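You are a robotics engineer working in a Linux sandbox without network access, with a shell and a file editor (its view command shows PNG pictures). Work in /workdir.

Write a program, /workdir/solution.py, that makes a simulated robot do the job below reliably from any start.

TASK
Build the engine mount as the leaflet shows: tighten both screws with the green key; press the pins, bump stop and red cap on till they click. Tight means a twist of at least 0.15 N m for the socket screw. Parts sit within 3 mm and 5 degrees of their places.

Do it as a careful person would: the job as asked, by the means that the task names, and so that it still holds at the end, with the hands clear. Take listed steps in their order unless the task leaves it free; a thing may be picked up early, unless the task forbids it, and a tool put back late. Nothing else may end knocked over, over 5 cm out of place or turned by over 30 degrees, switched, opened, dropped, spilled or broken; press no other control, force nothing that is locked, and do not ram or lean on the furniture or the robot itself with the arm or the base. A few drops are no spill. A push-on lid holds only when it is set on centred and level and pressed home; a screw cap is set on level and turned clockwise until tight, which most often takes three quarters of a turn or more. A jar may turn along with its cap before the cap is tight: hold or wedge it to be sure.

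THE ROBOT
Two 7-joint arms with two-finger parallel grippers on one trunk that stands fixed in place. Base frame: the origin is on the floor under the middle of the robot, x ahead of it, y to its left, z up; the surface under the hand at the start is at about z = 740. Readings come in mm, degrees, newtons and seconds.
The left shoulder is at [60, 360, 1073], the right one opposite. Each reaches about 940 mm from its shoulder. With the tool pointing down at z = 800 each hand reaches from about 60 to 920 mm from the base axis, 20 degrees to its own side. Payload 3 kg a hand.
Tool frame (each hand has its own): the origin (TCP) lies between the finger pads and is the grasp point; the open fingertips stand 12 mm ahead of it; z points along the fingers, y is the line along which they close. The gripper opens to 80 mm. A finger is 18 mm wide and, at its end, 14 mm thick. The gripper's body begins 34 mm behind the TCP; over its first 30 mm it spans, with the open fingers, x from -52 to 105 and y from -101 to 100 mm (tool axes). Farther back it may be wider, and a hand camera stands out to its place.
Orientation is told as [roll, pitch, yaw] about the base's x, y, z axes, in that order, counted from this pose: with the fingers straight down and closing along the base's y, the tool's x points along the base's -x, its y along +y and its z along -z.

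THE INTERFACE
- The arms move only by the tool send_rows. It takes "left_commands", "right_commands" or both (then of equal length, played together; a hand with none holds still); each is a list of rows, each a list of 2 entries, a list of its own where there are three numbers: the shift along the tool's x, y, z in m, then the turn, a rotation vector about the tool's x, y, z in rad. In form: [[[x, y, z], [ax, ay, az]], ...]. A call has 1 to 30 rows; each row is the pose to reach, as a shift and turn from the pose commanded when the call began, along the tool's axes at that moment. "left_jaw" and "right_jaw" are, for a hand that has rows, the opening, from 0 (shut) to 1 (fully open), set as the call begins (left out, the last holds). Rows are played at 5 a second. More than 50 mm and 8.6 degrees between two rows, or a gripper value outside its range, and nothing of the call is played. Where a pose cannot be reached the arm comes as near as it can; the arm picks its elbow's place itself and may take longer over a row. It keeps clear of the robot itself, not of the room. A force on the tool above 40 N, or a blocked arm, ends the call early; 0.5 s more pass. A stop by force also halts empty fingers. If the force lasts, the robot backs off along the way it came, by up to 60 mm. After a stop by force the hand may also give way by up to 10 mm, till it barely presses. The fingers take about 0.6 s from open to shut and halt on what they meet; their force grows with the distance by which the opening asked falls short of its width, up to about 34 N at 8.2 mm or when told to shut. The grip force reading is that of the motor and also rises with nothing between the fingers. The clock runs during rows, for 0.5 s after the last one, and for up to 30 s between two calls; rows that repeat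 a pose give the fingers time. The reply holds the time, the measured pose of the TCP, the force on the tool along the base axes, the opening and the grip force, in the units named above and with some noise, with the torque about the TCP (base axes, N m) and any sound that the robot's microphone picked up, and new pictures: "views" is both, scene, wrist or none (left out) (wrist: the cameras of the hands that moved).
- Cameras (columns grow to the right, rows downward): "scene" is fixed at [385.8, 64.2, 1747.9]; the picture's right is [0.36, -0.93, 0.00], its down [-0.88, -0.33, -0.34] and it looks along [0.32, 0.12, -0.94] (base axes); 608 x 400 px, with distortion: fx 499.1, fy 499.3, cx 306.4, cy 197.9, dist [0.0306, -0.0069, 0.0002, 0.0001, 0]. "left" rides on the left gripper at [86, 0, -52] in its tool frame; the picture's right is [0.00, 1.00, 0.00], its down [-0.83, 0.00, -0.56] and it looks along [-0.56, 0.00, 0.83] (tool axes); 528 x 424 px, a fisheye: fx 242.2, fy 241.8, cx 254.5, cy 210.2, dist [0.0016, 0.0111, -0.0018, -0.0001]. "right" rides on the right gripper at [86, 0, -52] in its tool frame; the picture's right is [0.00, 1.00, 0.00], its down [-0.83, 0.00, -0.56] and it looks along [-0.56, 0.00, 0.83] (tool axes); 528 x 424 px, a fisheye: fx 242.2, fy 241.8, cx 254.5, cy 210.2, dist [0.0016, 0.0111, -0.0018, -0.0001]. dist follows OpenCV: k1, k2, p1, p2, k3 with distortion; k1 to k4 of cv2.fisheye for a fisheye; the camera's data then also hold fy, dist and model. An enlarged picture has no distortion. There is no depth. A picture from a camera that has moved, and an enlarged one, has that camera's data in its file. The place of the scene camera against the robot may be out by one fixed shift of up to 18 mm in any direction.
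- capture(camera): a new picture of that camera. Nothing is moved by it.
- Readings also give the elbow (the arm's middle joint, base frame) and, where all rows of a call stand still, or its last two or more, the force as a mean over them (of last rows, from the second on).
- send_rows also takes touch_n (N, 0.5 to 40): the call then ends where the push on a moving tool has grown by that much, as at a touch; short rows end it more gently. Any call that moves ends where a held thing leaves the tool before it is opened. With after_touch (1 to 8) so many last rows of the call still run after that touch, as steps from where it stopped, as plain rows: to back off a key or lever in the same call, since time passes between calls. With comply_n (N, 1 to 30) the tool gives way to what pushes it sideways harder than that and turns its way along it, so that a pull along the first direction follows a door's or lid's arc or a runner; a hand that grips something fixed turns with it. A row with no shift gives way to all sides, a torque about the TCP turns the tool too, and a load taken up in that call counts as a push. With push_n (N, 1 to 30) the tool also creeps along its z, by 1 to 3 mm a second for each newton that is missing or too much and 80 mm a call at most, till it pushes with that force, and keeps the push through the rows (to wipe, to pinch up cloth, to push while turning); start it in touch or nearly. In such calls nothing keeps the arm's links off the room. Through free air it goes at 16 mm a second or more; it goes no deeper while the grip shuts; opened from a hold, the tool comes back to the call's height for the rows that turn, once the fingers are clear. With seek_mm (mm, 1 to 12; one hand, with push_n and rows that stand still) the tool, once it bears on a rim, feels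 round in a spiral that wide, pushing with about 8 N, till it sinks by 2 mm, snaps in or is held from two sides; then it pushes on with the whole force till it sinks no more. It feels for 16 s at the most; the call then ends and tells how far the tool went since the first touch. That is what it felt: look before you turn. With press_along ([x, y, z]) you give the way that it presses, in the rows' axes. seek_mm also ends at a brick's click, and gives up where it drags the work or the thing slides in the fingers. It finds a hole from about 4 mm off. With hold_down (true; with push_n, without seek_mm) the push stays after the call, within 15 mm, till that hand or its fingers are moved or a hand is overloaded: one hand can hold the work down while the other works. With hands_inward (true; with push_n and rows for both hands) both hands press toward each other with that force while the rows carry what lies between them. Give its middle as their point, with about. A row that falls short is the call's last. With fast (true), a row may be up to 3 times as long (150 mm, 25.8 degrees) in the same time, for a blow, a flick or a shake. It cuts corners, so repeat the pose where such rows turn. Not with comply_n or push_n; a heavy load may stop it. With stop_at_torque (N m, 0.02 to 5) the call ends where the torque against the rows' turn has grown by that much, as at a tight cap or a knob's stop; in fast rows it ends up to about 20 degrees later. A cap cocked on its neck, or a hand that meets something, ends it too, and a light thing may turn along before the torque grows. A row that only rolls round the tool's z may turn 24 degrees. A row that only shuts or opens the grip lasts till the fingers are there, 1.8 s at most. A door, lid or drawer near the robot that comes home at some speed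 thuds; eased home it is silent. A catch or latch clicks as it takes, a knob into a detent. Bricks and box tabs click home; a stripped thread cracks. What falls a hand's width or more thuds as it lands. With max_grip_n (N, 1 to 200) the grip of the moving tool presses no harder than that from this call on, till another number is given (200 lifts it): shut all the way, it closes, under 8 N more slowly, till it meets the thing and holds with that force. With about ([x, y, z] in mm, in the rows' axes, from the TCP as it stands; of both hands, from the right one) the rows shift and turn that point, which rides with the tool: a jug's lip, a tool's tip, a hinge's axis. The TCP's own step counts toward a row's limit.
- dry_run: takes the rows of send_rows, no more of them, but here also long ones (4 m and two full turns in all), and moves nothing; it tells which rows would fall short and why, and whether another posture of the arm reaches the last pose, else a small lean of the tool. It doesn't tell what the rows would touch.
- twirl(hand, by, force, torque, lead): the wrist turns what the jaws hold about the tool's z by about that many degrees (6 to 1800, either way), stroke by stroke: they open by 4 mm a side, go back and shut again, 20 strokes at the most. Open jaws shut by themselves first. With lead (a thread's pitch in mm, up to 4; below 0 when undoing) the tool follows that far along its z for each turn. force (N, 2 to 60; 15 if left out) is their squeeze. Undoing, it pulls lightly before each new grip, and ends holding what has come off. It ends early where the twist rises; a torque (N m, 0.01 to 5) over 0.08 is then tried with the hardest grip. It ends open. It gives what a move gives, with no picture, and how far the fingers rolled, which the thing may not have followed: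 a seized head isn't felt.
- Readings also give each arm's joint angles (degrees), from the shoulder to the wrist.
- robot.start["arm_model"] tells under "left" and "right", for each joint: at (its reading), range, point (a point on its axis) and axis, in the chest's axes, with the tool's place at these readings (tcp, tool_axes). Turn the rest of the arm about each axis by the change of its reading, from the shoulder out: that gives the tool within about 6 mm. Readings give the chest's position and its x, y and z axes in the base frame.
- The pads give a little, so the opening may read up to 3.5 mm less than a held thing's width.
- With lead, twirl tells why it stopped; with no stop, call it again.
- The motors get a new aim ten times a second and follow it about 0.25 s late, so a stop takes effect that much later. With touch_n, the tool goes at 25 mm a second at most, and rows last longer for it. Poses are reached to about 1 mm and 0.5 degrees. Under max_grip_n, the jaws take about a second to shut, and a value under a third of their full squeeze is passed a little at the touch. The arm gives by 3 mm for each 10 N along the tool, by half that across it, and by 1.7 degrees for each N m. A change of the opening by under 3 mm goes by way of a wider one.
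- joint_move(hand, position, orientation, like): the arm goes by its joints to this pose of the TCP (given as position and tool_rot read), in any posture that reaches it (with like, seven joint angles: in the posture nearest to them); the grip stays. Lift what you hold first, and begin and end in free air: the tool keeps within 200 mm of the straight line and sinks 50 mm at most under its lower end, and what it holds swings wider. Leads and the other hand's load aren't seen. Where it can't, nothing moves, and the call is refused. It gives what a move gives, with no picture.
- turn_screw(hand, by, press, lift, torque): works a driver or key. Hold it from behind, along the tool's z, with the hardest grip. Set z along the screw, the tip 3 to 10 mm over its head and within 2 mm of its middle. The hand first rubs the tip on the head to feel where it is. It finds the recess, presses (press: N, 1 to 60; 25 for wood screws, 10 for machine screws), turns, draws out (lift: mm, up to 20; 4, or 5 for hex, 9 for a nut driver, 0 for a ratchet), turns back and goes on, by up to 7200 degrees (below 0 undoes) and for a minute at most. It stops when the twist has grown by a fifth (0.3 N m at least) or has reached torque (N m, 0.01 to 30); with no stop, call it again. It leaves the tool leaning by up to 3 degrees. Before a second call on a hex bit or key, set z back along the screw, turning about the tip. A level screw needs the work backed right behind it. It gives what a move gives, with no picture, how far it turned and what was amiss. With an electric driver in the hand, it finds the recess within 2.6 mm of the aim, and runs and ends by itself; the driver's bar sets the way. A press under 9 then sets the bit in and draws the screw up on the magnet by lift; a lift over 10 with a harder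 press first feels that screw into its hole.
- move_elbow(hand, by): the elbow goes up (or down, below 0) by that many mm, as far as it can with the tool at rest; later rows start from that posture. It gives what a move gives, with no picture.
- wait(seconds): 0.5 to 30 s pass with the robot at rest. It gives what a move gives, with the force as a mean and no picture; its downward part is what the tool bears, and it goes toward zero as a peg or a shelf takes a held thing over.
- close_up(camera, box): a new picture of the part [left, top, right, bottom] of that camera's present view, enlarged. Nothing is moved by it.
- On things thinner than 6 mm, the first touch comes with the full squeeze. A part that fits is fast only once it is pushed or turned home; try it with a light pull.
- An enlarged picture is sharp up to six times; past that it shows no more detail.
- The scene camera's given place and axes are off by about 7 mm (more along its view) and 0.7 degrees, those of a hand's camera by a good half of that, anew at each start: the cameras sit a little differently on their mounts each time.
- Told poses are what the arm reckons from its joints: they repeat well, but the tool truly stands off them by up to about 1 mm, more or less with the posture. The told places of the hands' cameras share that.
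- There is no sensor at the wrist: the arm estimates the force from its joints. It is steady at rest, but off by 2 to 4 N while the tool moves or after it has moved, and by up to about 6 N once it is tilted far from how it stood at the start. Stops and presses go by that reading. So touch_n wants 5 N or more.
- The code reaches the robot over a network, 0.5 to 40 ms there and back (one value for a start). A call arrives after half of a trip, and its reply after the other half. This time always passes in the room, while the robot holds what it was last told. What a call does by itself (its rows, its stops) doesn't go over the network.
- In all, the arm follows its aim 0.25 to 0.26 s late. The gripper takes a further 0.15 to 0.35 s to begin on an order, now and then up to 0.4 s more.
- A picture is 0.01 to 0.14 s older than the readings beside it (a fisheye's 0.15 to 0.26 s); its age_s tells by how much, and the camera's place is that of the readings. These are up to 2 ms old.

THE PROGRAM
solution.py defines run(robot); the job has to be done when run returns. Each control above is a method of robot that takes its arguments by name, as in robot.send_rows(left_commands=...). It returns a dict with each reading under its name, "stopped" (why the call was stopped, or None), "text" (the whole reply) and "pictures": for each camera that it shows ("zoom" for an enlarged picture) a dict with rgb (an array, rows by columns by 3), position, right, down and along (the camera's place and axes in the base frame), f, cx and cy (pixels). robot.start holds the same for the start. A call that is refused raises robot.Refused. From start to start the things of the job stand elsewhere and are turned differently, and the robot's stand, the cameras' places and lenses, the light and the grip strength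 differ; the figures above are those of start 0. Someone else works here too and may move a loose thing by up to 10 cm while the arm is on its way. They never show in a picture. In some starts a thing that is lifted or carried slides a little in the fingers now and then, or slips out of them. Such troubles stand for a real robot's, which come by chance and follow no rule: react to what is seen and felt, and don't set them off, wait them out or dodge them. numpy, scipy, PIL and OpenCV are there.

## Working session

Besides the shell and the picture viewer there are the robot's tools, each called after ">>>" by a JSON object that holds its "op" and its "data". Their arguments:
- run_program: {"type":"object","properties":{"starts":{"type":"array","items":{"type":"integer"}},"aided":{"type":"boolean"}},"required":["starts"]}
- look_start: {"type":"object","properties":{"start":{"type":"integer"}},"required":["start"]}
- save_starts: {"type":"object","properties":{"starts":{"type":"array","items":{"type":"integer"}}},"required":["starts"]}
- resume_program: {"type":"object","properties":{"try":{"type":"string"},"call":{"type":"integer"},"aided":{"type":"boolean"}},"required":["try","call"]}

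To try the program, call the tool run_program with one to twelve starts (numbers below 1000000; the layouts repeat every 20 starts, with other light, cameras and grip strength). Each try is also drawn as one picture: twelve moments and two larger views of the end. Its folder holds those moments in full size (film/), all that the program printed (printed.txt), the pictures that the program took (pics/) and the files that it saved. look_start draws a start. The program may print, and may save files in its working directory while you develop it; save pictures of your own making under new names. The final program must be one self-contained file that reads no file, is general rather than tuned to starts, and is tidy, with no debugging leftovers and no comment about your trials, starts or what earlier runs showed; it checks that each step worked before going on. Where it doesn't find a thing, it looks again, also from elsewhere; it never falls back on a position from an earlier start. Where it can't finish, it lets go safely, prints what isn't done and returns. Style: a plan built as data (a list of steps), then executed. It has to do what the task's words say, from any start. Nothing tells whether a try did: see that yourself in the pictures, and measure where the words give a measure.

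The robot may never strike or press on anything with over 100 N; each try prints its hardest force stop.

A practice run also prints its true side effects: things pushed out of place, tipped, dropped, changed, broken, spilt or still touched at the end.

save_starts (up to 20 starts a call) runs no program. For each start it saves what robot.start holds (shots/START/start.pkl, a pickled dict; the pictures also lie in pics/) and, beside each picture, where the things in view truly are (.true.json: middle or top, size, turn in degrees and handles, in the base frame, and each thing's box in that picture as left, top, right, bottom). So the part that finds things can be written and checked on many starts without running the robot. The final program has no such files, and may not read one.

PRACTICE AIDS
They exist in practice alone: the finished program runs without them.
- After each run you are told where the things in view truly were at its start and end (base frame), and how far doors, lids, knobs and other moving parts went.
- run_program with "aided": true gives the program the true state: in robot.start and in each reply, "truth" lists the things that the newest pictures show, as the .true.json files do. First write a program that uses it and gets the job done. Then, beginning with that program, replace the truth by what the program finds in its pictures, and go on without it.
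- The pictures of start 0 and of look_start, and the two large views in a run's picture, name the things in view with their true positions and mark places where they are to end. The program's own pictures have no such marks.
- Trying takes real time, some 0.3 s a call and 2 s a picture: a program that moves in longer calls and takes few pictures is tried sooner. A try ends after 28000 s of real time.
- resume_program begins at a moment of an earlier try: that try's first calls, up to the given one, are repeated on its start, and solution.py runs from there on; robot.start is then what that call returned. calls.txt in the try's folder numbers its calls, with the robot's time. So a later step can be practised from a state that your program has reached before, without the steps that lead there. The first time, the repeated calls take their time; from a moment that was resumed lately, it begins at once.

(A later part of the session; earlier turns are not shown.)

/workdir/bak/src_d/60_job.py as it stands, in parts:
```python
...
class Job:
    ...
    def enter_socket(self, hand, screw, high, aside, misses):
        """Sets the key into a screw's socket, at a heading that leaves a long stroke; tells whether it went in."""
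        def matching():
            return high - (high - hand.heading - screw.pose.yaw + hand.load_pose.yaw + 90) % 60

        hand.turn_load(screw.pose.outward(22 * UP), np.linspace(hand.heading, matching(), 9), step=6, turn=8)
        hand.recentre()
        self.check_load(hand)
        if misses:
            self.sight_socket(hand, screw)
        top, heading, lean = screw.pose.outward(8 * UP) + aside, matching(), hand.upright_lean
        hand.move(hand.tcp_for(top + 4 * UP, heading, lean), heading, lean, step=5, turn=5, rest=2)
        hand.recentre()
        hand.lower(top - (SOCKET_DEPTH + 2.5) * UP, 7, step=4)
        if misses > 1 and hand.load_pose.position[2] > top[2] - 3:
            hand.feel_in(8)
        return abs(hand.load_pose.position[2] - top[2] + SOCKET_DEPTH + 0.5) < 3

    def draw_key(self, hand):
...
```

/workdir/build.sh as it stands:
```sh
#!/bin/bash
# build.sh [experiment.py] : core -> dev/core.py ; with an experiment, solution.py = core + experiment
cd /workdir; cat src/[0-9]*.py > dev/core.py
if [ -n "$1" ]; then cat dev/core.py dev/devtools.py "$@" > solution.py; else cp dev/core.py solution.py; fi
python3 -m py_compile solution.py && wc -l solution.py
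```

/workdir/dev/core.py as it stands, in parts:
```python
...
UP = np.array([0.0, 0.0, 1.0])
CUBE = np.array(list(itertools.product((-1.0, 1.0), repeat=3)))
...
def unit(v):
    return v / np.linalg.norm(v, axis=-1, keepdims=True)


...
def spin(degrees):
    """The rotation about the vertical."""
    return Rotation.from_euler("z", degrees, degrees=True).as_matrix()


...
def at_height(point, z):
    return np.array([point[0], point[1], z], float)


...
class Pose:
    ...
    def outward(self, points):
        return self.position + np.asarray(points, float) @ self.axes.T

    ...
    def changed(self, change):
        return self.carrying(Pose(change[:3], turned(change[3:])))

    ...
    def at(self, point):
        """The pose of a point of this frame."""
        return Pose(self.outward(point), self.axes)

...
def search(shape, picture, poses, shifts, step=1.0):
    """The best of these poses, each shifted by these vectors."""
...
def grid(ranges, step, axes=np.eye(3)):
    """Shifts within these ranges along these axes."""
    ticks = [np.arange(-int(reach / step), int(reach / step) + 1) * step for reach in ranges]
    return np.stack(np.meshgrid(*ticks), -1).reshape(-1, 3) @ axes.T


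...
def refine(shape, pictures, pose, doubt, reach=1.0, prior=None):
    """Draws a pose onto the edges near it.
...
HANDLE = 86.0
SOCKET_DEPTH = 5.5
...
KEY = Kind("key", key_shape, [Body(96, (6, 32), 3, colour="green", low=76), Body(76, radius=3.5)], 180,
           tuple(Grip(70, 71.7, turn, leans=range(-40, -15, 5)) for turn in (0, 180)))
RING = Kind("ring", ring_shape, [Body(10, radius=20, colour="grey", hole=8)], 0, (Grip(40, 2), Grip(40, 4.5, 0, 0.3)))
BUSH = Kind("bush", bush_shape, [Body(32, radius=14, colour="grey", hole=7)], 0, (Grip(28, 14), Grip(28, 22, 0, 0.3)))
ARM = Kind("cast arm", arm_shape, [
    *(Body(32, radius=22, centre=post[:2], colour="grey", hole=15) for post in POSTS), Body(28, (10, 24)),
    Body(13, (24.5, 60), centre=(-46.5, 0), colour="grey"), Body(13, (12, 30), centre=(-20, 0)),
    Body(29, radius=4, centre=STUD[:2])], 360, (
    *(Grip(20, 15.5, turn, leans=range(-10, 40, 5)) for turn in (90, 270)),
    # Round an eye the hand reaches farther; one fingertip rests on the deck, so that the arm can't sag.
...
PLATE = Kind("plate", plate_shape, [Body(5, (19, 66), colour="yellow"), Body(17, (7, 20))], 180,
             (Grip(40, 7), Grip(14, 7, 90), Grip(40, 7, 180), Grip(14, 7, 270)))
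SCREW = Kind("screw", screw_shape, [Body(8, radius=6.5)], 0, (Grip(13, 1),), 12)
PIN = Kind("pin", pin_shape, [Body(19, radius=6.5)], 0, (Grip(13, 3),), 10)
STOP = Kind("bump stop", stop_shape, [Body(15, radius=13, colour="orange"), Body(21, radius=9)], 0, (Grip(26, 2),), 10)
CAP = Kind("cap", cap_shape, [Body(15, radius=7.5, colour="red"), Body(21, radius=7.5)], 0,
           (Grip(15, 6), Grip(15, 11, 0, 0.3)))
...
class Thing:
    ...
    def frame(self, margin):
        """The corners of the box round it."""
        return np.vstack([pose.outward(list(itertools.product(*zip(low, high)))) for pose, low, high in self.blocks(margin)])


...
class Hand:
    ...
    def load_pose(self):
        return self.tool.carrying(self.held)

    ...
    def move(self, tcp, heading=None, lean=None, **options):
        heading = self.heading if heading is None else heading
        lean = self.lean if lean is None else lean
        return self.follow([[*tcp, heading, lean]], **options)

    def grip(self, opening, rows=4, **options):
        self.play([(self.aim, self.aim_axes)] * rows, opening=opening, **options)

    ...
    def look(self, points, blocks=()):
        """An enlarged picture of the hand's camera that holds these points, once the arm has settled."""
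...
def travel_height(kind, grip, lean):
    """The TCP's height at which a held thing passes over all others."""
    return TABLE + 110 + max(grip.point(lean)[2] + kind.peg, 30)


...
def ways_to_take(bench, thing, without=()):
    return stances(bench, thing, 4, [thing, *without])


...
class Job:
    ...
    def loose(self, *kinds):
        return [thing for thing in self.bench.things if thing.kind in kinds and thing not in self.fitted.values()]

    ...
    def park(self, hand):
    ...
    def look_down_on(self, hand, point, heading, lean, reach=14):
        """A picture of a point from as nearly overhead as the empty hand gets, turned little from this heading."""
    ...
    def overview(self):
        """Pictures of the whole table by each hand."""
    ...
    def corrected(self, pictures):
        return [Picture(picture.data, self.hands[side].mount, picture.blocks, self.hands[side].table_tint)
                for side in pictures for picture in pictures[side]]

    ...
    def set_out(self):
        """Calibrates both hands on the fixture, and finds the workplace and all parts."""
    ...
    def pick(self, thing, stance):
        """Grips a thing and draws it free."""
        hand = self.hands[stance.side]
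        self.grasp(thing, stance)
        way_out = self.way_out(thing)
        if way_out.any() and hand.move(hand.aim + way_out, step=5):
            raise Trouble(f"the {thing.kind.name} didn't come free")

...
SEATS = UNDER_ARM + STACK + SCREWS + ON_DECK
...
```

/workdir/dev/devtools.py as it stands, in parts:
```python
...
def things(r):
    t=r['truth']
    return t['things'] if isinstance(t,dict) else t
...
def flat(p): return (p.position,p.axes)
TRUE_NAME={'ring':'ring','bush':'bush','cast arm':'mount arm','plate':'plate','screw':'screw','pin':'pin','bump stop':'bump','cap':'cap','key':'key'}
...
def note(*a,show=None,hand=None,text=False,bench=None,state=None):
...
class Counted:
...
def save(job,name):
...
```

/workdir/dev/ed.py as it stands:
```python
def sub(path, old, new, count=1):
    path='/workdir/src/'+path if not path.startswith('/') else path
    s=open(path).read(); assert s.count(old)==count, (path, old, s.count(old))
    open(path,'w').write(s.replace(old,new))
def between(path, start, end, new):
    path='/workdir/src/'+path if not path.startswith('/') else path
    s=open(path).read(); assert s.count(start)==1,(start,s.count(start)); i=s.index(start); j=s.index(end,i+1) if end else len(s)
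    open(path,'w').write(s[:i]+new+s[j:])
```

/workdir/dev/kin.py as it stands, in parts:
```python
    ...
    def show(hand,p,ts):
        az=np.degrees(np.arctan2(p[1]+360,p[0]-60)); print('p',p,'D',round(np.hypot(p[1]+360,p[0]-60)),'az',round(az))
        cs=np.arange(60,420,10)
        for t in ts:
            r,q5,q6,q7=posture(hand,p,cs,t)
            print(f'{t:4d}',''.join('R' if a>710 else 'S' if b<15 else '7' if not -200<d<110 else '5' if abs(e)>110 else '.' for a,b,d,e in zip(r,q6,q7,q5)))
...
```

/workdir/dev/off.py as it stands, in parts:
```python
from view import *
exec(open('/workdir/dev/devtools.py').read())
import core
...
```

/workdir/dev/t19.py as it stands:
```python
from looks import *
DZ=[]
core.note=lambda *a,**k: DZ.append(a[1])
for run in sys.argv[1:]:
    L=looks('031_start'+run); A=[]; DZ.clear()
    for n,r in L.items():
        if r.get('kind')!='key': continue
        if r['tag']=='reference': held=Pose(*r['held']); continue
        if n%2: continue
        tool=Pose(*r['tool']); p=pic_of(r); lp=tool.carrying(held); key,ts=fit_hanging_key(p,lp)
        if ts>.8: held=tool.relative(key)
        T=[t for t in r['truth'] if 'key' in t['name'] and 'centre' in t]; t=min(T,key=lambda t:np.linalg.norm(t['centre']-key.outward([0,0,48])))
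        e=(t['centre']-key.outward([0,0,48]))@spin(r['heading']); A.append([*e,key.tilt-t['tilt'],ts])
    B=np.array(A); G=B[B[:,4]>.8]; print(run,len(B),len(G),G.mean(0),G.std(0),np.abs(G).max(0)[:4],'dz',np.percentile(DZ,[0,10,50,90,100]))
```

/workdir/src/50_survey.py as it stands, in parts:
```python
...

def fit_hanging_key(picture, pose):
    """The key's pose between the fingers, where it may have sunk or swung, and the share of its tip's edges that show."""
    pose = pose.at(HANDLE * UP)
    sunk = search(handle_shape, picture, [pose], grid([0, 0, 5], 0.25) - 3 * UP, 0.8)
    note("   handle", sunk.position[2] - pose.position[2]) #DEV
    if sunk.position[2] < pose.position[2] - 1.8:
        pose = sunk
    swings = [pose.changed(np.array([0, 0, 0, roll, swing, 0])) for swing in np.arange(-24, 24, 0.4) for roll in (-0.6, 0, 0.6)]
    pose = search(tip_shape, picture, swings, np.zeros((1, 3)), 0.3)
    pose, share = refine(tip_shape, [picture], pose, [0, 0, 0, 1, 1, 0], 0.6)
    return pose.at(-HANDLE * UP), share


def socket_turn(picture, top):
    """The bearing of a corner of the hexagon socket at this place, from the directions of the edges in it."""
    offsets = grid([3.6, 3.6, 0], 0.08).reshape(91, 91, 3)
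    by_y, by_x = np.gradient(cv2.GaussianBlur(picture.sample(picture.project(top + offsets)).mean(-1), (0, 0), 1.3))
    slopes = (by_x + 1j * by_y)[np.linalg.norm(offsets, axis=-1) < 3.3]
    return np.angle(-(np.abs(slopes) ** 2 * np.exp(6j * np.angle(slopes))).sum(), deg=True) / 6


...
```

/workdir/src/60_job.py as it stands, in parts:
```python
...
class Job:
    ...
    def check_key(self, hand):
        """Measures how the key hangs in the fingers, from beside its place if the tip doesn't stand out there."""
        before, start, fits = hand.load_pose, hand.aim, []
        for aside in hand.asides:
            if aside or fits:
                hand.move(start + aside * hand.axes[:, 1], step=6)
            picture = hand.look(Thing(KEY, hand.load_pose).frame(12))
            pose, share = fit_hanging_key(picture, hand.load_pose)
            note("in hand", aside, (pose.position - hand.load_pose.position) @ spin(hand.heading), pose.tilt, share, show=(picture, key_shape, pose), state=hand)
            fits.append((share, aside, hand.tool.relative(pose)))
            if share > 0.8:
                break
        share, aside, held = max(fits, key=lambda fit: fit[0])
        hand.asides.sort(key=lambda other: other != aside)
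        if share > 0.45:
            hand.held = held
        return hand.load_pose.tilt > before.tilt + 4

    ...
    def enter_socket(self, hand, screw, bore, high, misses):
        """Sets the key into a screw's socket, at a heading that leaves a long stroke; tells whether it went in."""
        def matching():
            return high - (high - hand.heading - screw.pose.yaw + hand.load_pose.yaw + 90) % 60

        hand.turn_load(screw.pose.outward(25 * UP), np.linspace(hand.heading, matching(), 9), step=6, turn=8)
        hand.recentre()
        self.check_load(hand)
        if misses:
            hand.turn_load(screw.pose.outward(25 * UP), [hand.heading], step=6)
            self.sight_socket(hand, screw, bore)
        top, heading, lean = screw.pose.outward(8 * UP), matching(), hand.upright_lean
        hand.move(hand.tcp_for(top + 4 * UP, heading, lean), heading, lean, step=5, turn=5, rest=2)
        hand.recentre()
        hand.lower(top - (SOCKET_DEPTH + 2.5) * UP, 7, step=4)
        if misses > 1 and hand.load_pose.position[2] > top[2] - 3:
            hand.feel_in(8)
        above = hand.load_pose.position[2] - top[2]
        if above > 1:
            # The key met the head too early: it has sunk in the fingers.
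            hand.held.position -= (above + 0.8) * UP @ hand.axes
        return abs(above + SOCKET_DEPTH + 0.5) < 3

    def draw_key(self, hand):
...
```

```bash
cd /workdir; cat > tmp/e.py <<'EOF'
import sys; sys.path.insert(0,'/workdir/dev')
from ed import *
between('50_survey.py','def fit_hanging_key(','def socket_turn(','''def fit_hanging_key(picture, pose):
    """The key's pose between the fingers, where it swings about its handle, and the share of its tip's edges that show."""
    swings = [pose.at(HANDLE * UP).changed(np.array([0, 0, 0, roll, swing, 0]))
              for swing in np.arange(-20, 20, 0.4) for roll in (-1.2, -0.6, 0, 0.6, 1.2)]
    pose = search(tip_shape, picture, swings, np.zeros((1, 3)), 0.3)
    pose, share = refine(tip_shape, [picture], pose, [0, 0, 0, 1, 1, 0], 0.6)
    return pose.at(-HANDLE * UP), share


''')
sub('60_job.py','''            picture = hand.look(Thing(KEY, hand.load_pose).frame(12))
''','''            picture = hand.look(hand.load_pose.outward(CUBE * [30, 20, 10]))
''')
EOF
python3 tmp/e.py; ./build.sh; cd dev; sed -i "s/,'dz',np.percentile(DZ,\[0,10,50,90,100\])//" t19.py; python3 t19.py 21 22 25 26 27 29 37 38
```

```text
1821 solution.py
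21 45 30 [ 1.45  0.2  -2.4   2.38  0.96] [0.58 0.37 0.6  1.1  0.05] [2.54 1.02 3.35 3.85]
22 20 14 [ 0.02 -0.07 -1.97  1.97  0.96] [0.29 0.29 1.02 1.52 0.03] [0.74 0.58 4.23 5.18]
25 32 21 [ 0.55 -0.06 -1.25  1.95  0.93] [0.78 0.32 1.18 1.93 0.06] [1.81 0.69 3.67 5.54]
26 33 19 [ 1.29 -0.7  -1.91  2.3   0.95] [0.5  0.28 1.16 1.76 0.04] [2.44 1.25 4.2  5.86]
27 17 12 [-0.37 -0.18 -2.04  1.83  0.96] [0.28 0.27 1.27 1.59 0.05] [0.82 0.71 4.34 4.76]
29 21 12 [-0.94  0.27 -2.45  0.88  0.98] [0.55 0.38 1.25 1.77 0.03] [1.71 0.89 4.48 4.42]
37 48 24 [-0.11  0.79 -1.29  0.77  0.96] [0.75 0.33 1.09 1.46 0.04] [1.74 1.49 3.6  3.72]
38 26 16 [ 0.48  0.52 -1.02  1.1   0.99] [0.3  0.32 0.89 1.11 0.  ] [1.   1.24 2.49 3.19]
```

```bash
cd /workdir; cat > tmp/e.py <<'EOF'
import sys; sys.path.insert(0,'/workdir/dev')
from ed import *
between('50_survey.py','def fit_hanging_key(','def socket_turn(','''def fit_hanging_key(picture, pose):
    """The key's pose between the fingers, where it sinks and swings, and the share of its tip's edges that show."""
    pose = search(handle_shape, picture, [pose.at(HANDLE * UP)], grid([0, 0, 4], 0.25) - 2 * UP, 0.8)
    pose, _ = refine(handle_shape, [picture], pose, [0, 0, 2, 0, 0, 0])
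    swings = [pose.changed(np.array([0, 0, 0, roll, swing, 0]))
              for swing in np.arange(-20, 20, 0.4) for roll in (-1.2, -0.6, 0, 0.6, 1.2)]
    pose = search(tip_shape, picture, swings, np.zeros((1, 3)), 0.3)
    pose, share = refine(tip_shape, [picture], pose, [0, 0, 0, 1, 1, 0], 0.6)
    return pose.at(-HANDLE * UP), share


''')
sub('60_job.py','hand.look(hand.load_pose.outward(CUBE * [30, 20, 10]))','hand.look(Thing(KEY, hand.load_pose).frame(12))')
sub('60_job.py','''        above = hand.load_pose.position[2] - top[2]
        if above > 1:
            # The key met the head too early: it has sunk in the fingers.
            hand.held.position -= (above + 0.8) * UP @ hand.axes
        return abs(above + SOCKET_DEPTH + 0.5) < 3
''','''        return abs(hand.load_pose.position[2] - top[2] + SOCKET_DEPTH + 0.5) < 3
''')
EOF
python3 tmp/e.py; ./build.sh; cd dev; python3 t19.py 21 22 25 26 27 29 37 38; cd ..; grep -h "in hand" runs/031_start22/log.txt | sed -n '14,30p' | cut -c1-120
```

```text
1819 solution.py
21 45 29 [2.26 0.21 0.75 0.64 0.96] [0.61 0.38 0.61 0.49 0.04] [3.49 1.04 1.64 1.42]
22 20 15 [ 1.24 -0.11  0.55  0.44  0.95] [0.81 0.29 0.37 0.74 0.05] [2.9  0.62 1.42 1.67]
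25 32 21 [ 1.48 -0.08  0.93  0.72  0.94] [1.26 0.33 0.55 0.95 0.06] [3.81 0.7  2.08 2.74]
26 33 22 [ 2.38 -0.69  0.51  1.17  0.94] [0.96 0.29 0.48 1.14 0.05] [4.31 1.26 1.91 3.34]
27 17 14 [ 1.   -0.21  0.61  0.18  0.95] [0.76 0.25 0.28 0.8  0.06] [2.38 0.71 1.06 1.47]
29 21 13 [0.32 0.29 0.28 0.55 0.97] [0.53 0.36 0.33 0.64 0.04] [1.33 0.9  0.75 1.78]
37 48 24 [0.5  0.8  0.42 0.1  0.96] [1.01 0.33 0.65 0.78 0.03] [2.76 1.49 1.8  1.42]
38 26 16 [1.25 0.49 0.41 0.07 0.99] [0.65 0.31 0.31 0.6  0.  ] [2.32 1.2  1.03 1.01]
[376] in hand  [ 0.59 -0.18 -0.2 ] [-0.01  0.19  0.64] 0.88 #60 TRUE [0.53 0.1  0.04] tilt 1 vs 0
[384] in hand  [-0.09  0.01 -0.13] [-0.02 -0.2  -0.46] 0.86 #61 TRUE [ 1.09  0.03 -0.07] tilt 1 vs 0
[392] in hand  [ 0.15  0.07 -0.06] [-0.05 -0.   -0.5 ] 0.87 #62 TRUE [ 0.63 -0.03  0.06] tilt 1 vs 0
[400] in hand  [ 0.17  0.02 -0.3 ] [ 0.02 -0.11  0.04] 0.87 #63 TRUE [ 0.37 -0.25  0.52] tilt 1 vs 0
[407] in hand  [-0.35 -0.01  0.14] [-0.04 -0.41  0.3 ] 0.88 #64 TRUE [ 0.57 -0.54  0.22] tilt 1 vs 0
[417] in hand  [ 0.48 -0.09 -0.2 ] [-0.04  0.12 -0.02] 0.87 #66 TRUE [ 1.26 -0.64  0.08] tilt 1 vs 0
[425] in hand  [-0.03  0.02 -0.21] [ 0.04 -0.18  0.08] 0.88 #67 TRUE [1.08 0.28 0.58] tilt 1 vs 0
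[433] in hand  [ 0.39  0.03 -0.16] [-0.    0.06 -0.17] 0.88 #68 TRUE [0.83 0.   0.48] tilt 1 vs 0
[441] in hand  [ 0.27 -0.06  0.  ] [-0.    0.01  0.12] 0.86 #69 TRUE [ 1.08 -0.07  0.74] tilt 1 vs 0
[449] in hand  [-0.21  0.09 -0.28] [-0.04 -0.32  0.42] 0.86 #70 TRUE [0.8  0.15 0.54] tilt 1 vs 0
[457] in hand  [ 0.21 -0.02 -0.02] [ 0.   -0.   -0.12] 0.87 #71 TRUE [0.81 0.64 0.23] tilt 1 vs 0
[465] in hand  [ 0.34 -0.08 -0.25] [-0.09  0.1   0.28] 0.86 #72 TRUE [ 0.5  -0.37 -0.15] tilt 1 vs 0
[473] in hand  [-0.21  0.16 -0.15] [ 0.03 -0.18  0.28] 0.84 #73 TRUE [ 0.66 -0.19  0.6 ] tilt 1 vs 1
[481] in hand  [-0.02 -0.08 -0.07] [-0.07  0.01  0.68] 0.84 #74 TRUE [0.74 0.17 0.95] tilt 0 vs 0
[494] in hand  [ 0.06 -0.02 -0.11] [-0.02  0.24  0.07] 0.88 #76 TRUE [ 0.73 -0.38  0.01] tilt 0 vs 0
[502] in hand  [-0.02 -0.02 -0.24] [-0.09  0.07  0.51] 0.85 #77 TRUE [0.83 0.26 0.11] tilt 0 vs 0
[509] in hand  [ 0.11  0.04 -0.05] [ 0.1  -0.02 -0.12] 0.85 #78 TRUE [0.69 0.09 0.46] tilt 0 vs 0
```

```bash
cd /workdir; cat > tmp/e.py <<'EOF'
import sys; sys.path.insert(0,'/workdir/dev')
from ed import *
sub('50_survey.py','def fit_hanging_key(picture, pose):','def fit_hanging_key(picture, pose, heading):')
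sub('50_survey.py','grid([0, 0, 4], 0.25) - 2 * UP, 0.8)','grid([0.5, 0, 4], 0.25, spin(heading)) - 2 * UP, 0.5)')
sub('60_job.py','fit_hanging_key(picture, hand.load_pose)','fit_hanging_key(picture, hand.load_pose, hand.heading)')
EOF
python3 tmp/e.py; ./build.sh; cd dev; sed -i "s/fit_hanging_key(p,lp)/fit_hanging_key(p,lp,r['heading'])/; s/if n%2: continue/pass/" t19.py; python3 t19.py 22 26 29 38
```

```text
1819 solution.py
22 36 28 [ 0.72 -0.01  0.46  0.02  0.95] [0.47 0.32 0.3  0.51 0.05] [1.45 0.71 1.04 1.29]
26 61 41 [ 0.74 -0.62  0.31 -0.17  0.94] [0.38 0.27 0.32 0.59 0.05] [1.67 1.26 0.92 0.98]
29 41 25 [0.41 0.31 0.22 0.14 0.95] [0.5  0.31 0.34 0.56 0.06] [1.25 0.9  0.82 1.37]
38 54 35 [ 0.79  0.55  0.45 -0.23  0.99] [0.4  0.3  0.34 0.59 0.  ] [1.57 1.19 1.   1.37]
```

```bash
cd /workdir; cat > dev/e21.py <<'EOF'
def run(robot):
    job=Job(Counted(robot)); job.set_out(); save(job,'state1.pkl')
    rng=np.random.default_rng(int(abs(job.fixture.pose.position).sum()*100)); done=[]; out=[]
    for kind in (SCREW,PIN,STOP,SCREW,PIN,CAP,BUSH,RING,BUSH,PLATE,KEY,ARM):
        try:
            seat=[s for s in SEATS if s.kind is (SCREW if kind is KEY else kind)][int(rng.integers(2))*(kind in (SCREW,PIN,BUSH,RING))]
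            goal=job.fixture.pose.at(seat.place)
            opts=[(t,s) for t in job.loose(kind) for s in ways_to_take(job.bench,t).values()]
            if not opts: note('no way',kind.name); continue
            thing,st=max(opts,key=lambda o:o[1].worth-.01*abs(o[1].lean-20)-o[1].grip.drawback); hand=job.hands[st.side]; p0=thing.pose.position.copy()
            job.pick(thing,st); h=travel_height(kind,hand.hold,hand.lean); hand.move(at_height(hand.aim,h),step=25)
            share=rng.uniform(0,.9); way=(goal.position-p0)*[1,1,0]; hand.move(hand.aim+share*way,rest=0)
            hand.move(hand.aim+unit(way)*50,step=15,opening=st.grip.width+8,rest=6); hand.load=None; job.bench.things.remove(thing)
            hand.move(at_height(hand.aim,980)); hand.look(hand.aim+CUBE*[400,400,0]-240*UP)
            at=p0+(share+30/np.linalg.norm(way))*way
            T=[t for t in TRUTH[0] or [] if TRUE_NAME[kind.name] in t['name'] and 'centre' in t]
            note('drop',kind.name,at[:2],*[f"{np.array(t['centre'])} tilt {t.get('tilt')} d={np.linalg.norm((t['centre']-at)[:2]):.0f};" for t in sorted(T,key=lambda t:np.linalg.norm((t['centre']-at)[:2]))[:2]])
        except (Trouble,robot.Refused) as e:
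            note('TROUBLE',kind.name,e)
            for hand in job.hands.values(): hand.grip(80); hand.load=None
    pics=job.corrected(job.overview()); n=NPIC[0]
    for p in pics: note('overview',show=(p,stud_shape,Pose(np.array([700,0,740.]))))
    save(job,'state2.pkl'); pickle.dump([(p.data,p.position,p.axes,[(flat(b[0]),b[1],b[2]) for b in p.blocks],p.table_tint) for p in pics],open('overview.pkl','wb'))
    reply=robot.capture(camera='scene'); T=things(reply); pickle.dump(T,open('truth.pkl','wb'))
    job.park(job.hands['right']); reply=robot.capture(camera='scene'); T=things(reply); pickle.dump(T,open('truth.pkl','wb'))
    for t in T:
        if 'centre' in t and (t.get('tilt') or 0)>20 and t['centre'][2]>700 and abs(t['centre'][1]-job.fixture.pose.position[1])<400 and any(v in t['name'] for v in TRUE_NAME.values()):
            c=np.array(t['centre']); hand=job.hands['left' if c[1]>0 else 'right']
            try:
                for heading,reach in ((180,45),(270 if c[1]<0 else 90,45)):
                    p=job.look_down_on(hand,c,heading,10,reach); note('close',t['name'],c,t['tilt'],show=(p,stud_shape,Pose(c)))
            except (Trouble,robot.Refused) as e: note('TROUBLE',e)
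EOF
./build.sh dev/e21.py
```

```text
1949 solution.py
```

>>> {"op": "run_program", "data": {"starts": [41,46,48,50], "aided": true}}

```text
start 41: the program ran to its end; ended at 522 s after 299 calls; force stops 0; side effects: none; picture: runs/032_start41/film.png
truly, at the start (base frame, mm): rubber ring middle [762.0, 39.0, 745.0], turned 105.0 degrees; rubber ring middle [743.0, 121.0, 745.0], turned 176.0 degrees; rubber ring middle [658.0, 0.0, 745.0], turned -46.0 degrees; rubber ring middle [587.0, 9.0, 745.0], turned -18.0 degrees; mount bush middle [746.0, -99.0, 756.0], turned 143.0 degrees; mount bush middle [906.0, -114.0, 756.0], turned -81.0 degrees; cast mount arm middle [659.0, -130.0, 756.0], turned -90.0 degrees; ribbed top plate middle [615.0, -341.0, 748.0], turned -79.0 degrees; socket screw middle [714.0, -341.0, 754.0], turned -90.0 degrees; socket screw middle [714.0, -385.0, 754.0], turned -90.0 degrees; locating pin middle [714.0, -429.0, 761.0], turned -90.0 degrees; locating pin middle [762.0, -385.0, 761.0], turned -90.0 degrees; orange bump stop middle [762.0, -341.0, 761.0], turned -90.0 degrees; red thread cap middle [751.0, -480.0, 750.0], turned -52.0 degrees; green plug middle [770.0, 283.0, 763.0], turned 90.0 degrees; green plug middle [770.0, 337.0, 763.0], turned 90.0 degrees
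truly, at the end (base frame, mm): rubber ring middle [762.0, 39.0, 745.0], turned 105.0 degrees; rubber ring middle [789.0, 5.0, 745.0], turned 180.0 degrees; rubber ring middle [658.0, 0.0, 745.0], turned -46.0 degrees; rubber ring middle [587.0, 9.0, 745.0], turned -18.0 degrees; mount bush middle [748.0, -70.0, 756.0], turned 153.0 degrees; mount bush middle [981.0, -113.0, 756.0], turned -99.0 degrees; cast mount arm middle [679.0, -129.0, 765.0], turned -99.0 degrees; ribbed top plate middle [717.0, -188.0, 748.0], turned -105.0 degrees; socket screw middle [714.0, -341.0, 754.0], turned -90.0 degrees; socket screw middle [724.0, -369.0, 762.0], turned -22.0 degrees; locating pin middle [743.0, -304.0, 758.0], turned -90.0 degrees; locating pin middle [775.0, -285.0, 747.0], turned -91.0 degrees; orange bump stop middle [654.0, -238.0, 753.0], turned -91.0 degrees; red thread cap middle [739.0, -550.0, 750.0], turned -50.0 degrees; mount foot middle [818.0, -160.0, 782.0], turned -90.0 degrees; green t-handle key middle [847.0, -144.0, 763.0], turned -90.0 degrees

start 46: the program ran to its end; ended at 533 s after 305 calls; force stops 0; side effects: none; picture: runs/032_start46/film.png
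truly, at the start (base frame, mm): rubber ring middle [738.0, 28.0, 745.0], turned 162.0 degrees; rubber ring middle [839.0, 149.0, 745.0], turned 172.0 degrees; rubber ring middle [805.0, 314.0, 745.0], turned -115.0 degrees; rubber ring middle [640.0, 378.0, 745.0], turned -10.0 degrees; mount bush middle [731.0, -80.0, 756.0], turned 144.0 degrees; mount bush middle [750.0, 145.0, 756.0], turned -154.0 degrees; cast mount arm middle [638.0, 136.0, 756.0], turned 79.0 degrees; ribbed top plate middle [620.0, -223.0, 748.0], turned 176.0 degrees; socket screw middle [714.0, -191.0, 754.0], turned -90.0 degrees; socket screw middle [714.0, -235.0, 754.0], turned -90.0 degrees; locating pin middle [714.0, -279.0, 761.0], turned -90.0 degrees; locating pin middle [762.0, -235.0, 761.0], turned -90.0 degrees; orange bump stop middle [762.0, -191.0, 761.0], turned -90.0 degrees; red thread cap middle [860.0, -311.0, 750.0], turned 16.0 degrees; green t-handle key middle [858.0, -230.0, 792.0], turned -90.0 degrees; green plug middle [770.0, 433.0, 763.0], turned 90.0 degrees
truly, at the end (base frame, mm): rubber ring middle [738.0, 28.0, 745.0], turned 161.0 degrees; rubber ring middle [839.0, 149.0, 745.0], turned 172.0 degrees; rubber ring middle [805.0, 314.0, 745.0], turned -115.0 degrees; rubber ring middle [660.0, 328.0, 745.0], turned -10.0 degrees; mount bush middle [162.0, -27.0, 60.0], turned 171.0 degrees; mount bush middle [674.0, 296.0, 756.0], turned -127.0 degrees; cast mount arm middle [733.0, 37.0, 771.0], turned 90.0 degrees; ribbed top plate middle [655.0, -184.0, 758.0], turned 180.0 degrees; socket screw middle [780.0, -99.0, 762.0], turned -90.0 degrees; socket screw middle [718.0, -227.0, 761.0], turned 3.0 degrees; locating pin middle [752.0,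 -126.0, 747.0], turned 177.0 degrees; locating pin middle [733.0, -116.0, 747.0], turned -84.0 degrees; orange bump stop middle [713.0, -11.0, 753.0], turned -67.0 degrees; red thread cap middle [800.0, -344.0, 750.0], turned 17.0 degrees; mount foot middle [818.0, -10.0, 782.0], turned -90.0 degrees; green t-handle key middle [887.0, -144.0, 756.0], turned -11.0 degrees

start 48: the program ran to its end; ended at 510 s after 299 calls; force stops 0; side effects: none; picture: runs/032_start48/film.png
truly, at the start (base frame, mm): rubber ring middle [831.0, 183.0, 745.0], turned -157.0 degrees; rubber ring middle [646.0, 58.0, 745.0], turned 150.0 degrees; rubber ring middle [648.0, 221.0, 745.0], turned -171.0 degrees; rubber ring middle [754.0, 47.0, 745.0], turned 55.0 degrees; mount bush middle [728.0, 187.0, 756.0], turned 45.0 degrees; mount bush middle [731.0, -58.0, 756.0], turned -134.0 degrees; cast mount arm middle [629.0, -119.0, 756.0], turned -102.0 degrees; ribbed top plate middle [756.0, -480.0, 748.0], turned -32.0 degrees; socket screw middle [714.0, -291.0, 754.0], turned -90.0 degrees; socket screw middle [714.0, -335.0, 754.0], turned -90.0 degrees; locating pin middle [714.0, -379.0, 761.0], turned -90.0 degrees; locating pin middle [762.0, -335.0, 761.0], turned -90.0 degrees; orange bump stop middle [762.0, -291.0, 761.0], turned -90.0 degrees; red thread cap middle [622.0, -237.0, 750.0], turned 15.0 degrees; green plug middle [770.0, 333.0, 763.0], turned 90.0 degrees; green plug middle [770.0, 387.0, 763.0], turned 90.0 degrees
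truly, at the end (base frame, mm): rubber ring middle [831.0, 183.0, 745.0], turned -157.0 degrees; rubber ring middle [787.0, -29.0, 765.0], turned 145.0 degrees; rubber ring middle [648.0, 221.0, 745.0], turned -171.0 degrees; rubber ring middle [754.0, 47.0, 745.0], turned 55.0 degrees; mount bush middle [744.0, 127.0, 756.0], turned 46.0 degrees; mount bush middle [706.0, -44.0, 756.0], turned -28.0 degrees; cast mount arm middle [653.0, -123.0, 766.0], turned -96.0 degrees; ribbed top plate middle [768.0, -422.0, 753.0], turned 3.0 degrees; socket screw middle [714.0, -291.0, 754.0], turned -90.0 degrees; socket screw middle [714.0, -208.0, 750.0], turned -91.0 degrees; locating pin middle [729.0, -288.0, 770.0], turned -90.0 degrees; locating pin middle [786.0, -259.0, 747.0], turned 142.0 degrees; orange bump stop middle [718.0, -137.0, 755.0], turned -89.0 degrees; red thread cap middle [667.0, -203.0, 750.0], turned 15.0 degrees; green t-handle key middle [741.0, -115.0, 749.0], turned -154.0 degrees; mount foot middle [818.0, -110.0, 782.0], turned -90.0 degrees

start 50: the program ran to its end; ended at 482 s after 289 calls; force stops 0; side effects: none; picture: runs/032_start50/film.png
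truly, at the start (base frame, mm): rubber ring middle [739.0, -123.0, 745.0], turned 178.0 degrees; rubber ring middle [785.0, 243.0, 745.0], turned -42.0 degrees; rubber ring middle [607.0, 196.0, 745.0], turned 37.0 degrees; rubber ring middle [688.0, 201.0, 745.0], turned -73.0 degrees; mount bush middle [849.0, 164.0, 756.0], turned -145.0 degrees; mount bush middle [710.0, 86.0, 756.0], turned 28.0 degrees; cast mount arm middle [609.0, -63.0, 756.0], turned 25.0 degrees; ribbed top plate middle [632.0, -442.0, 748.0], turned -16.0 degrees; socket screw middle [714.0, -291.0, 754.0], turned -90.0 degrees; socket screw middle [714.0, -335.0, 754.0], turned -90.0 degrees; locating pin middle [714.0, -379.0, 761.0], turned -90.0 degrees; locating pin middle [762.0, -335.0, 761.0], turned -90.0 degrees; orange bump stop middle [762.0, -291.0, 761.0], turned -90.0 degrees; red thread cap middle [810.0, 77.0, 750.0], turned -179.0 degrees; green t-handle key middle [858.0, -330.0, 792.0], turned -90.0 degrees; green plug middle [770.0, 333.0, 763.0], turned 90.0 degrees
truly, at the end (base frame, mm): rubber ring middle [739.0, -121.0, 745.0], turned 175.0 degrees; rubber ring middle [785.0, 243.0, 745.0], turned -42.0 degrees; rubber ring middle [694.0, 49.0, 745.0], turned 36.0 degrees; rubber ring middle [688.0, 201.0, 745.0], turned -73.0 degrees; mount bush middle [834.0, 57.0, 756.0], turned -145.0 degrees; mount bush middle [737.0, -17.0, 754.0], turned -173.0 degrees; cast mount arm middle [647.0, -74.0, 756.0], turned 25.0 degrees; ribbed top plate middle [767.0, -176.0, 765.0], turned -22.0 degrees; socket screw middle [713.0, -290.0, 754.0], turned -89.0 degrees; socket screw middle [720.0, -285.0, 766.0], turned -89.0 degrees; locating pin middle [743.0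, -365.0, 763.0], turned 176.0 degrees; locating pin middle [710.0, -189.0, 747.0], turned 103.0 degrees; orange bump stop middle [762.0, -291.0, 761.0], turned -90.0 degrees; red thread cap middle [778.0, -69.0, 762.0], turned -178.0 degrees; green t-handle key middle [691.0, -135.0, 793.0], turned -160.0 degrees; mount foot middle [818.0, -110.0, 782.0], turned -90.0 degrees
```

```bash
cd /workdir; ls; ls src dev; wc -l src/*.py; cat build.sh
```

```text
__pycache__
bak
build.sh
dev
pics
runs
shots
solution.py
src
start0
tmp
dev:
__pycache__
ba.py
core.py
devtools.py
e1.py
e10.py
e11.py
e12.py
e13.py
e14.py
e15.py
e16.py
e17.py
e2.py
e20.py
e21.py
e3.py
e4.py
e5.py
e6.py
e7.py
e8.py
e9.py
ed.py
enh.py
full.py
kin.py
lg.sh
lib.py
looks.py
m1.py
m2.py
m3.py
m4.py
m5.py
meas.py
off.py
t1.py
t10.py
t11.py
t12.py
t13.py
t14.py
t15.py
t16.py
t17.py
t18.py
t19.py
t2.py
t20.py
t21.py
t3.py
t4.py
t5.py
t6.py
t7.py
t8.py
t9.py
view.py

src:
10_geometry.py
20_pictures.py
30_shapes.py
40_hand.py
45_plan.py
50_survey.py
60_job.py
  163 src/10_geometry.py
  238 src/20_pictures.py
  241 src/30_shapes.py
  219 src/40_hand.py
  152 src/45_plan.py
  125 src/50_survey.py
  681 src/60_job.py
 1819 total
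#!/bin/bash
# build.sh [experiment.py] : core -> dev/core.py ; with an experiment, solution.py = core + experiment
cd /workdir; cat src/[0-9]*.py > dev/core.py
if [ -n "$1" ]; then cat dev/core.py dev/devtools.py "$@" > solution.py; else cp dev/core.py solution.py; fi
python3 -m py_compile solution.py && wc -l solution.py
```

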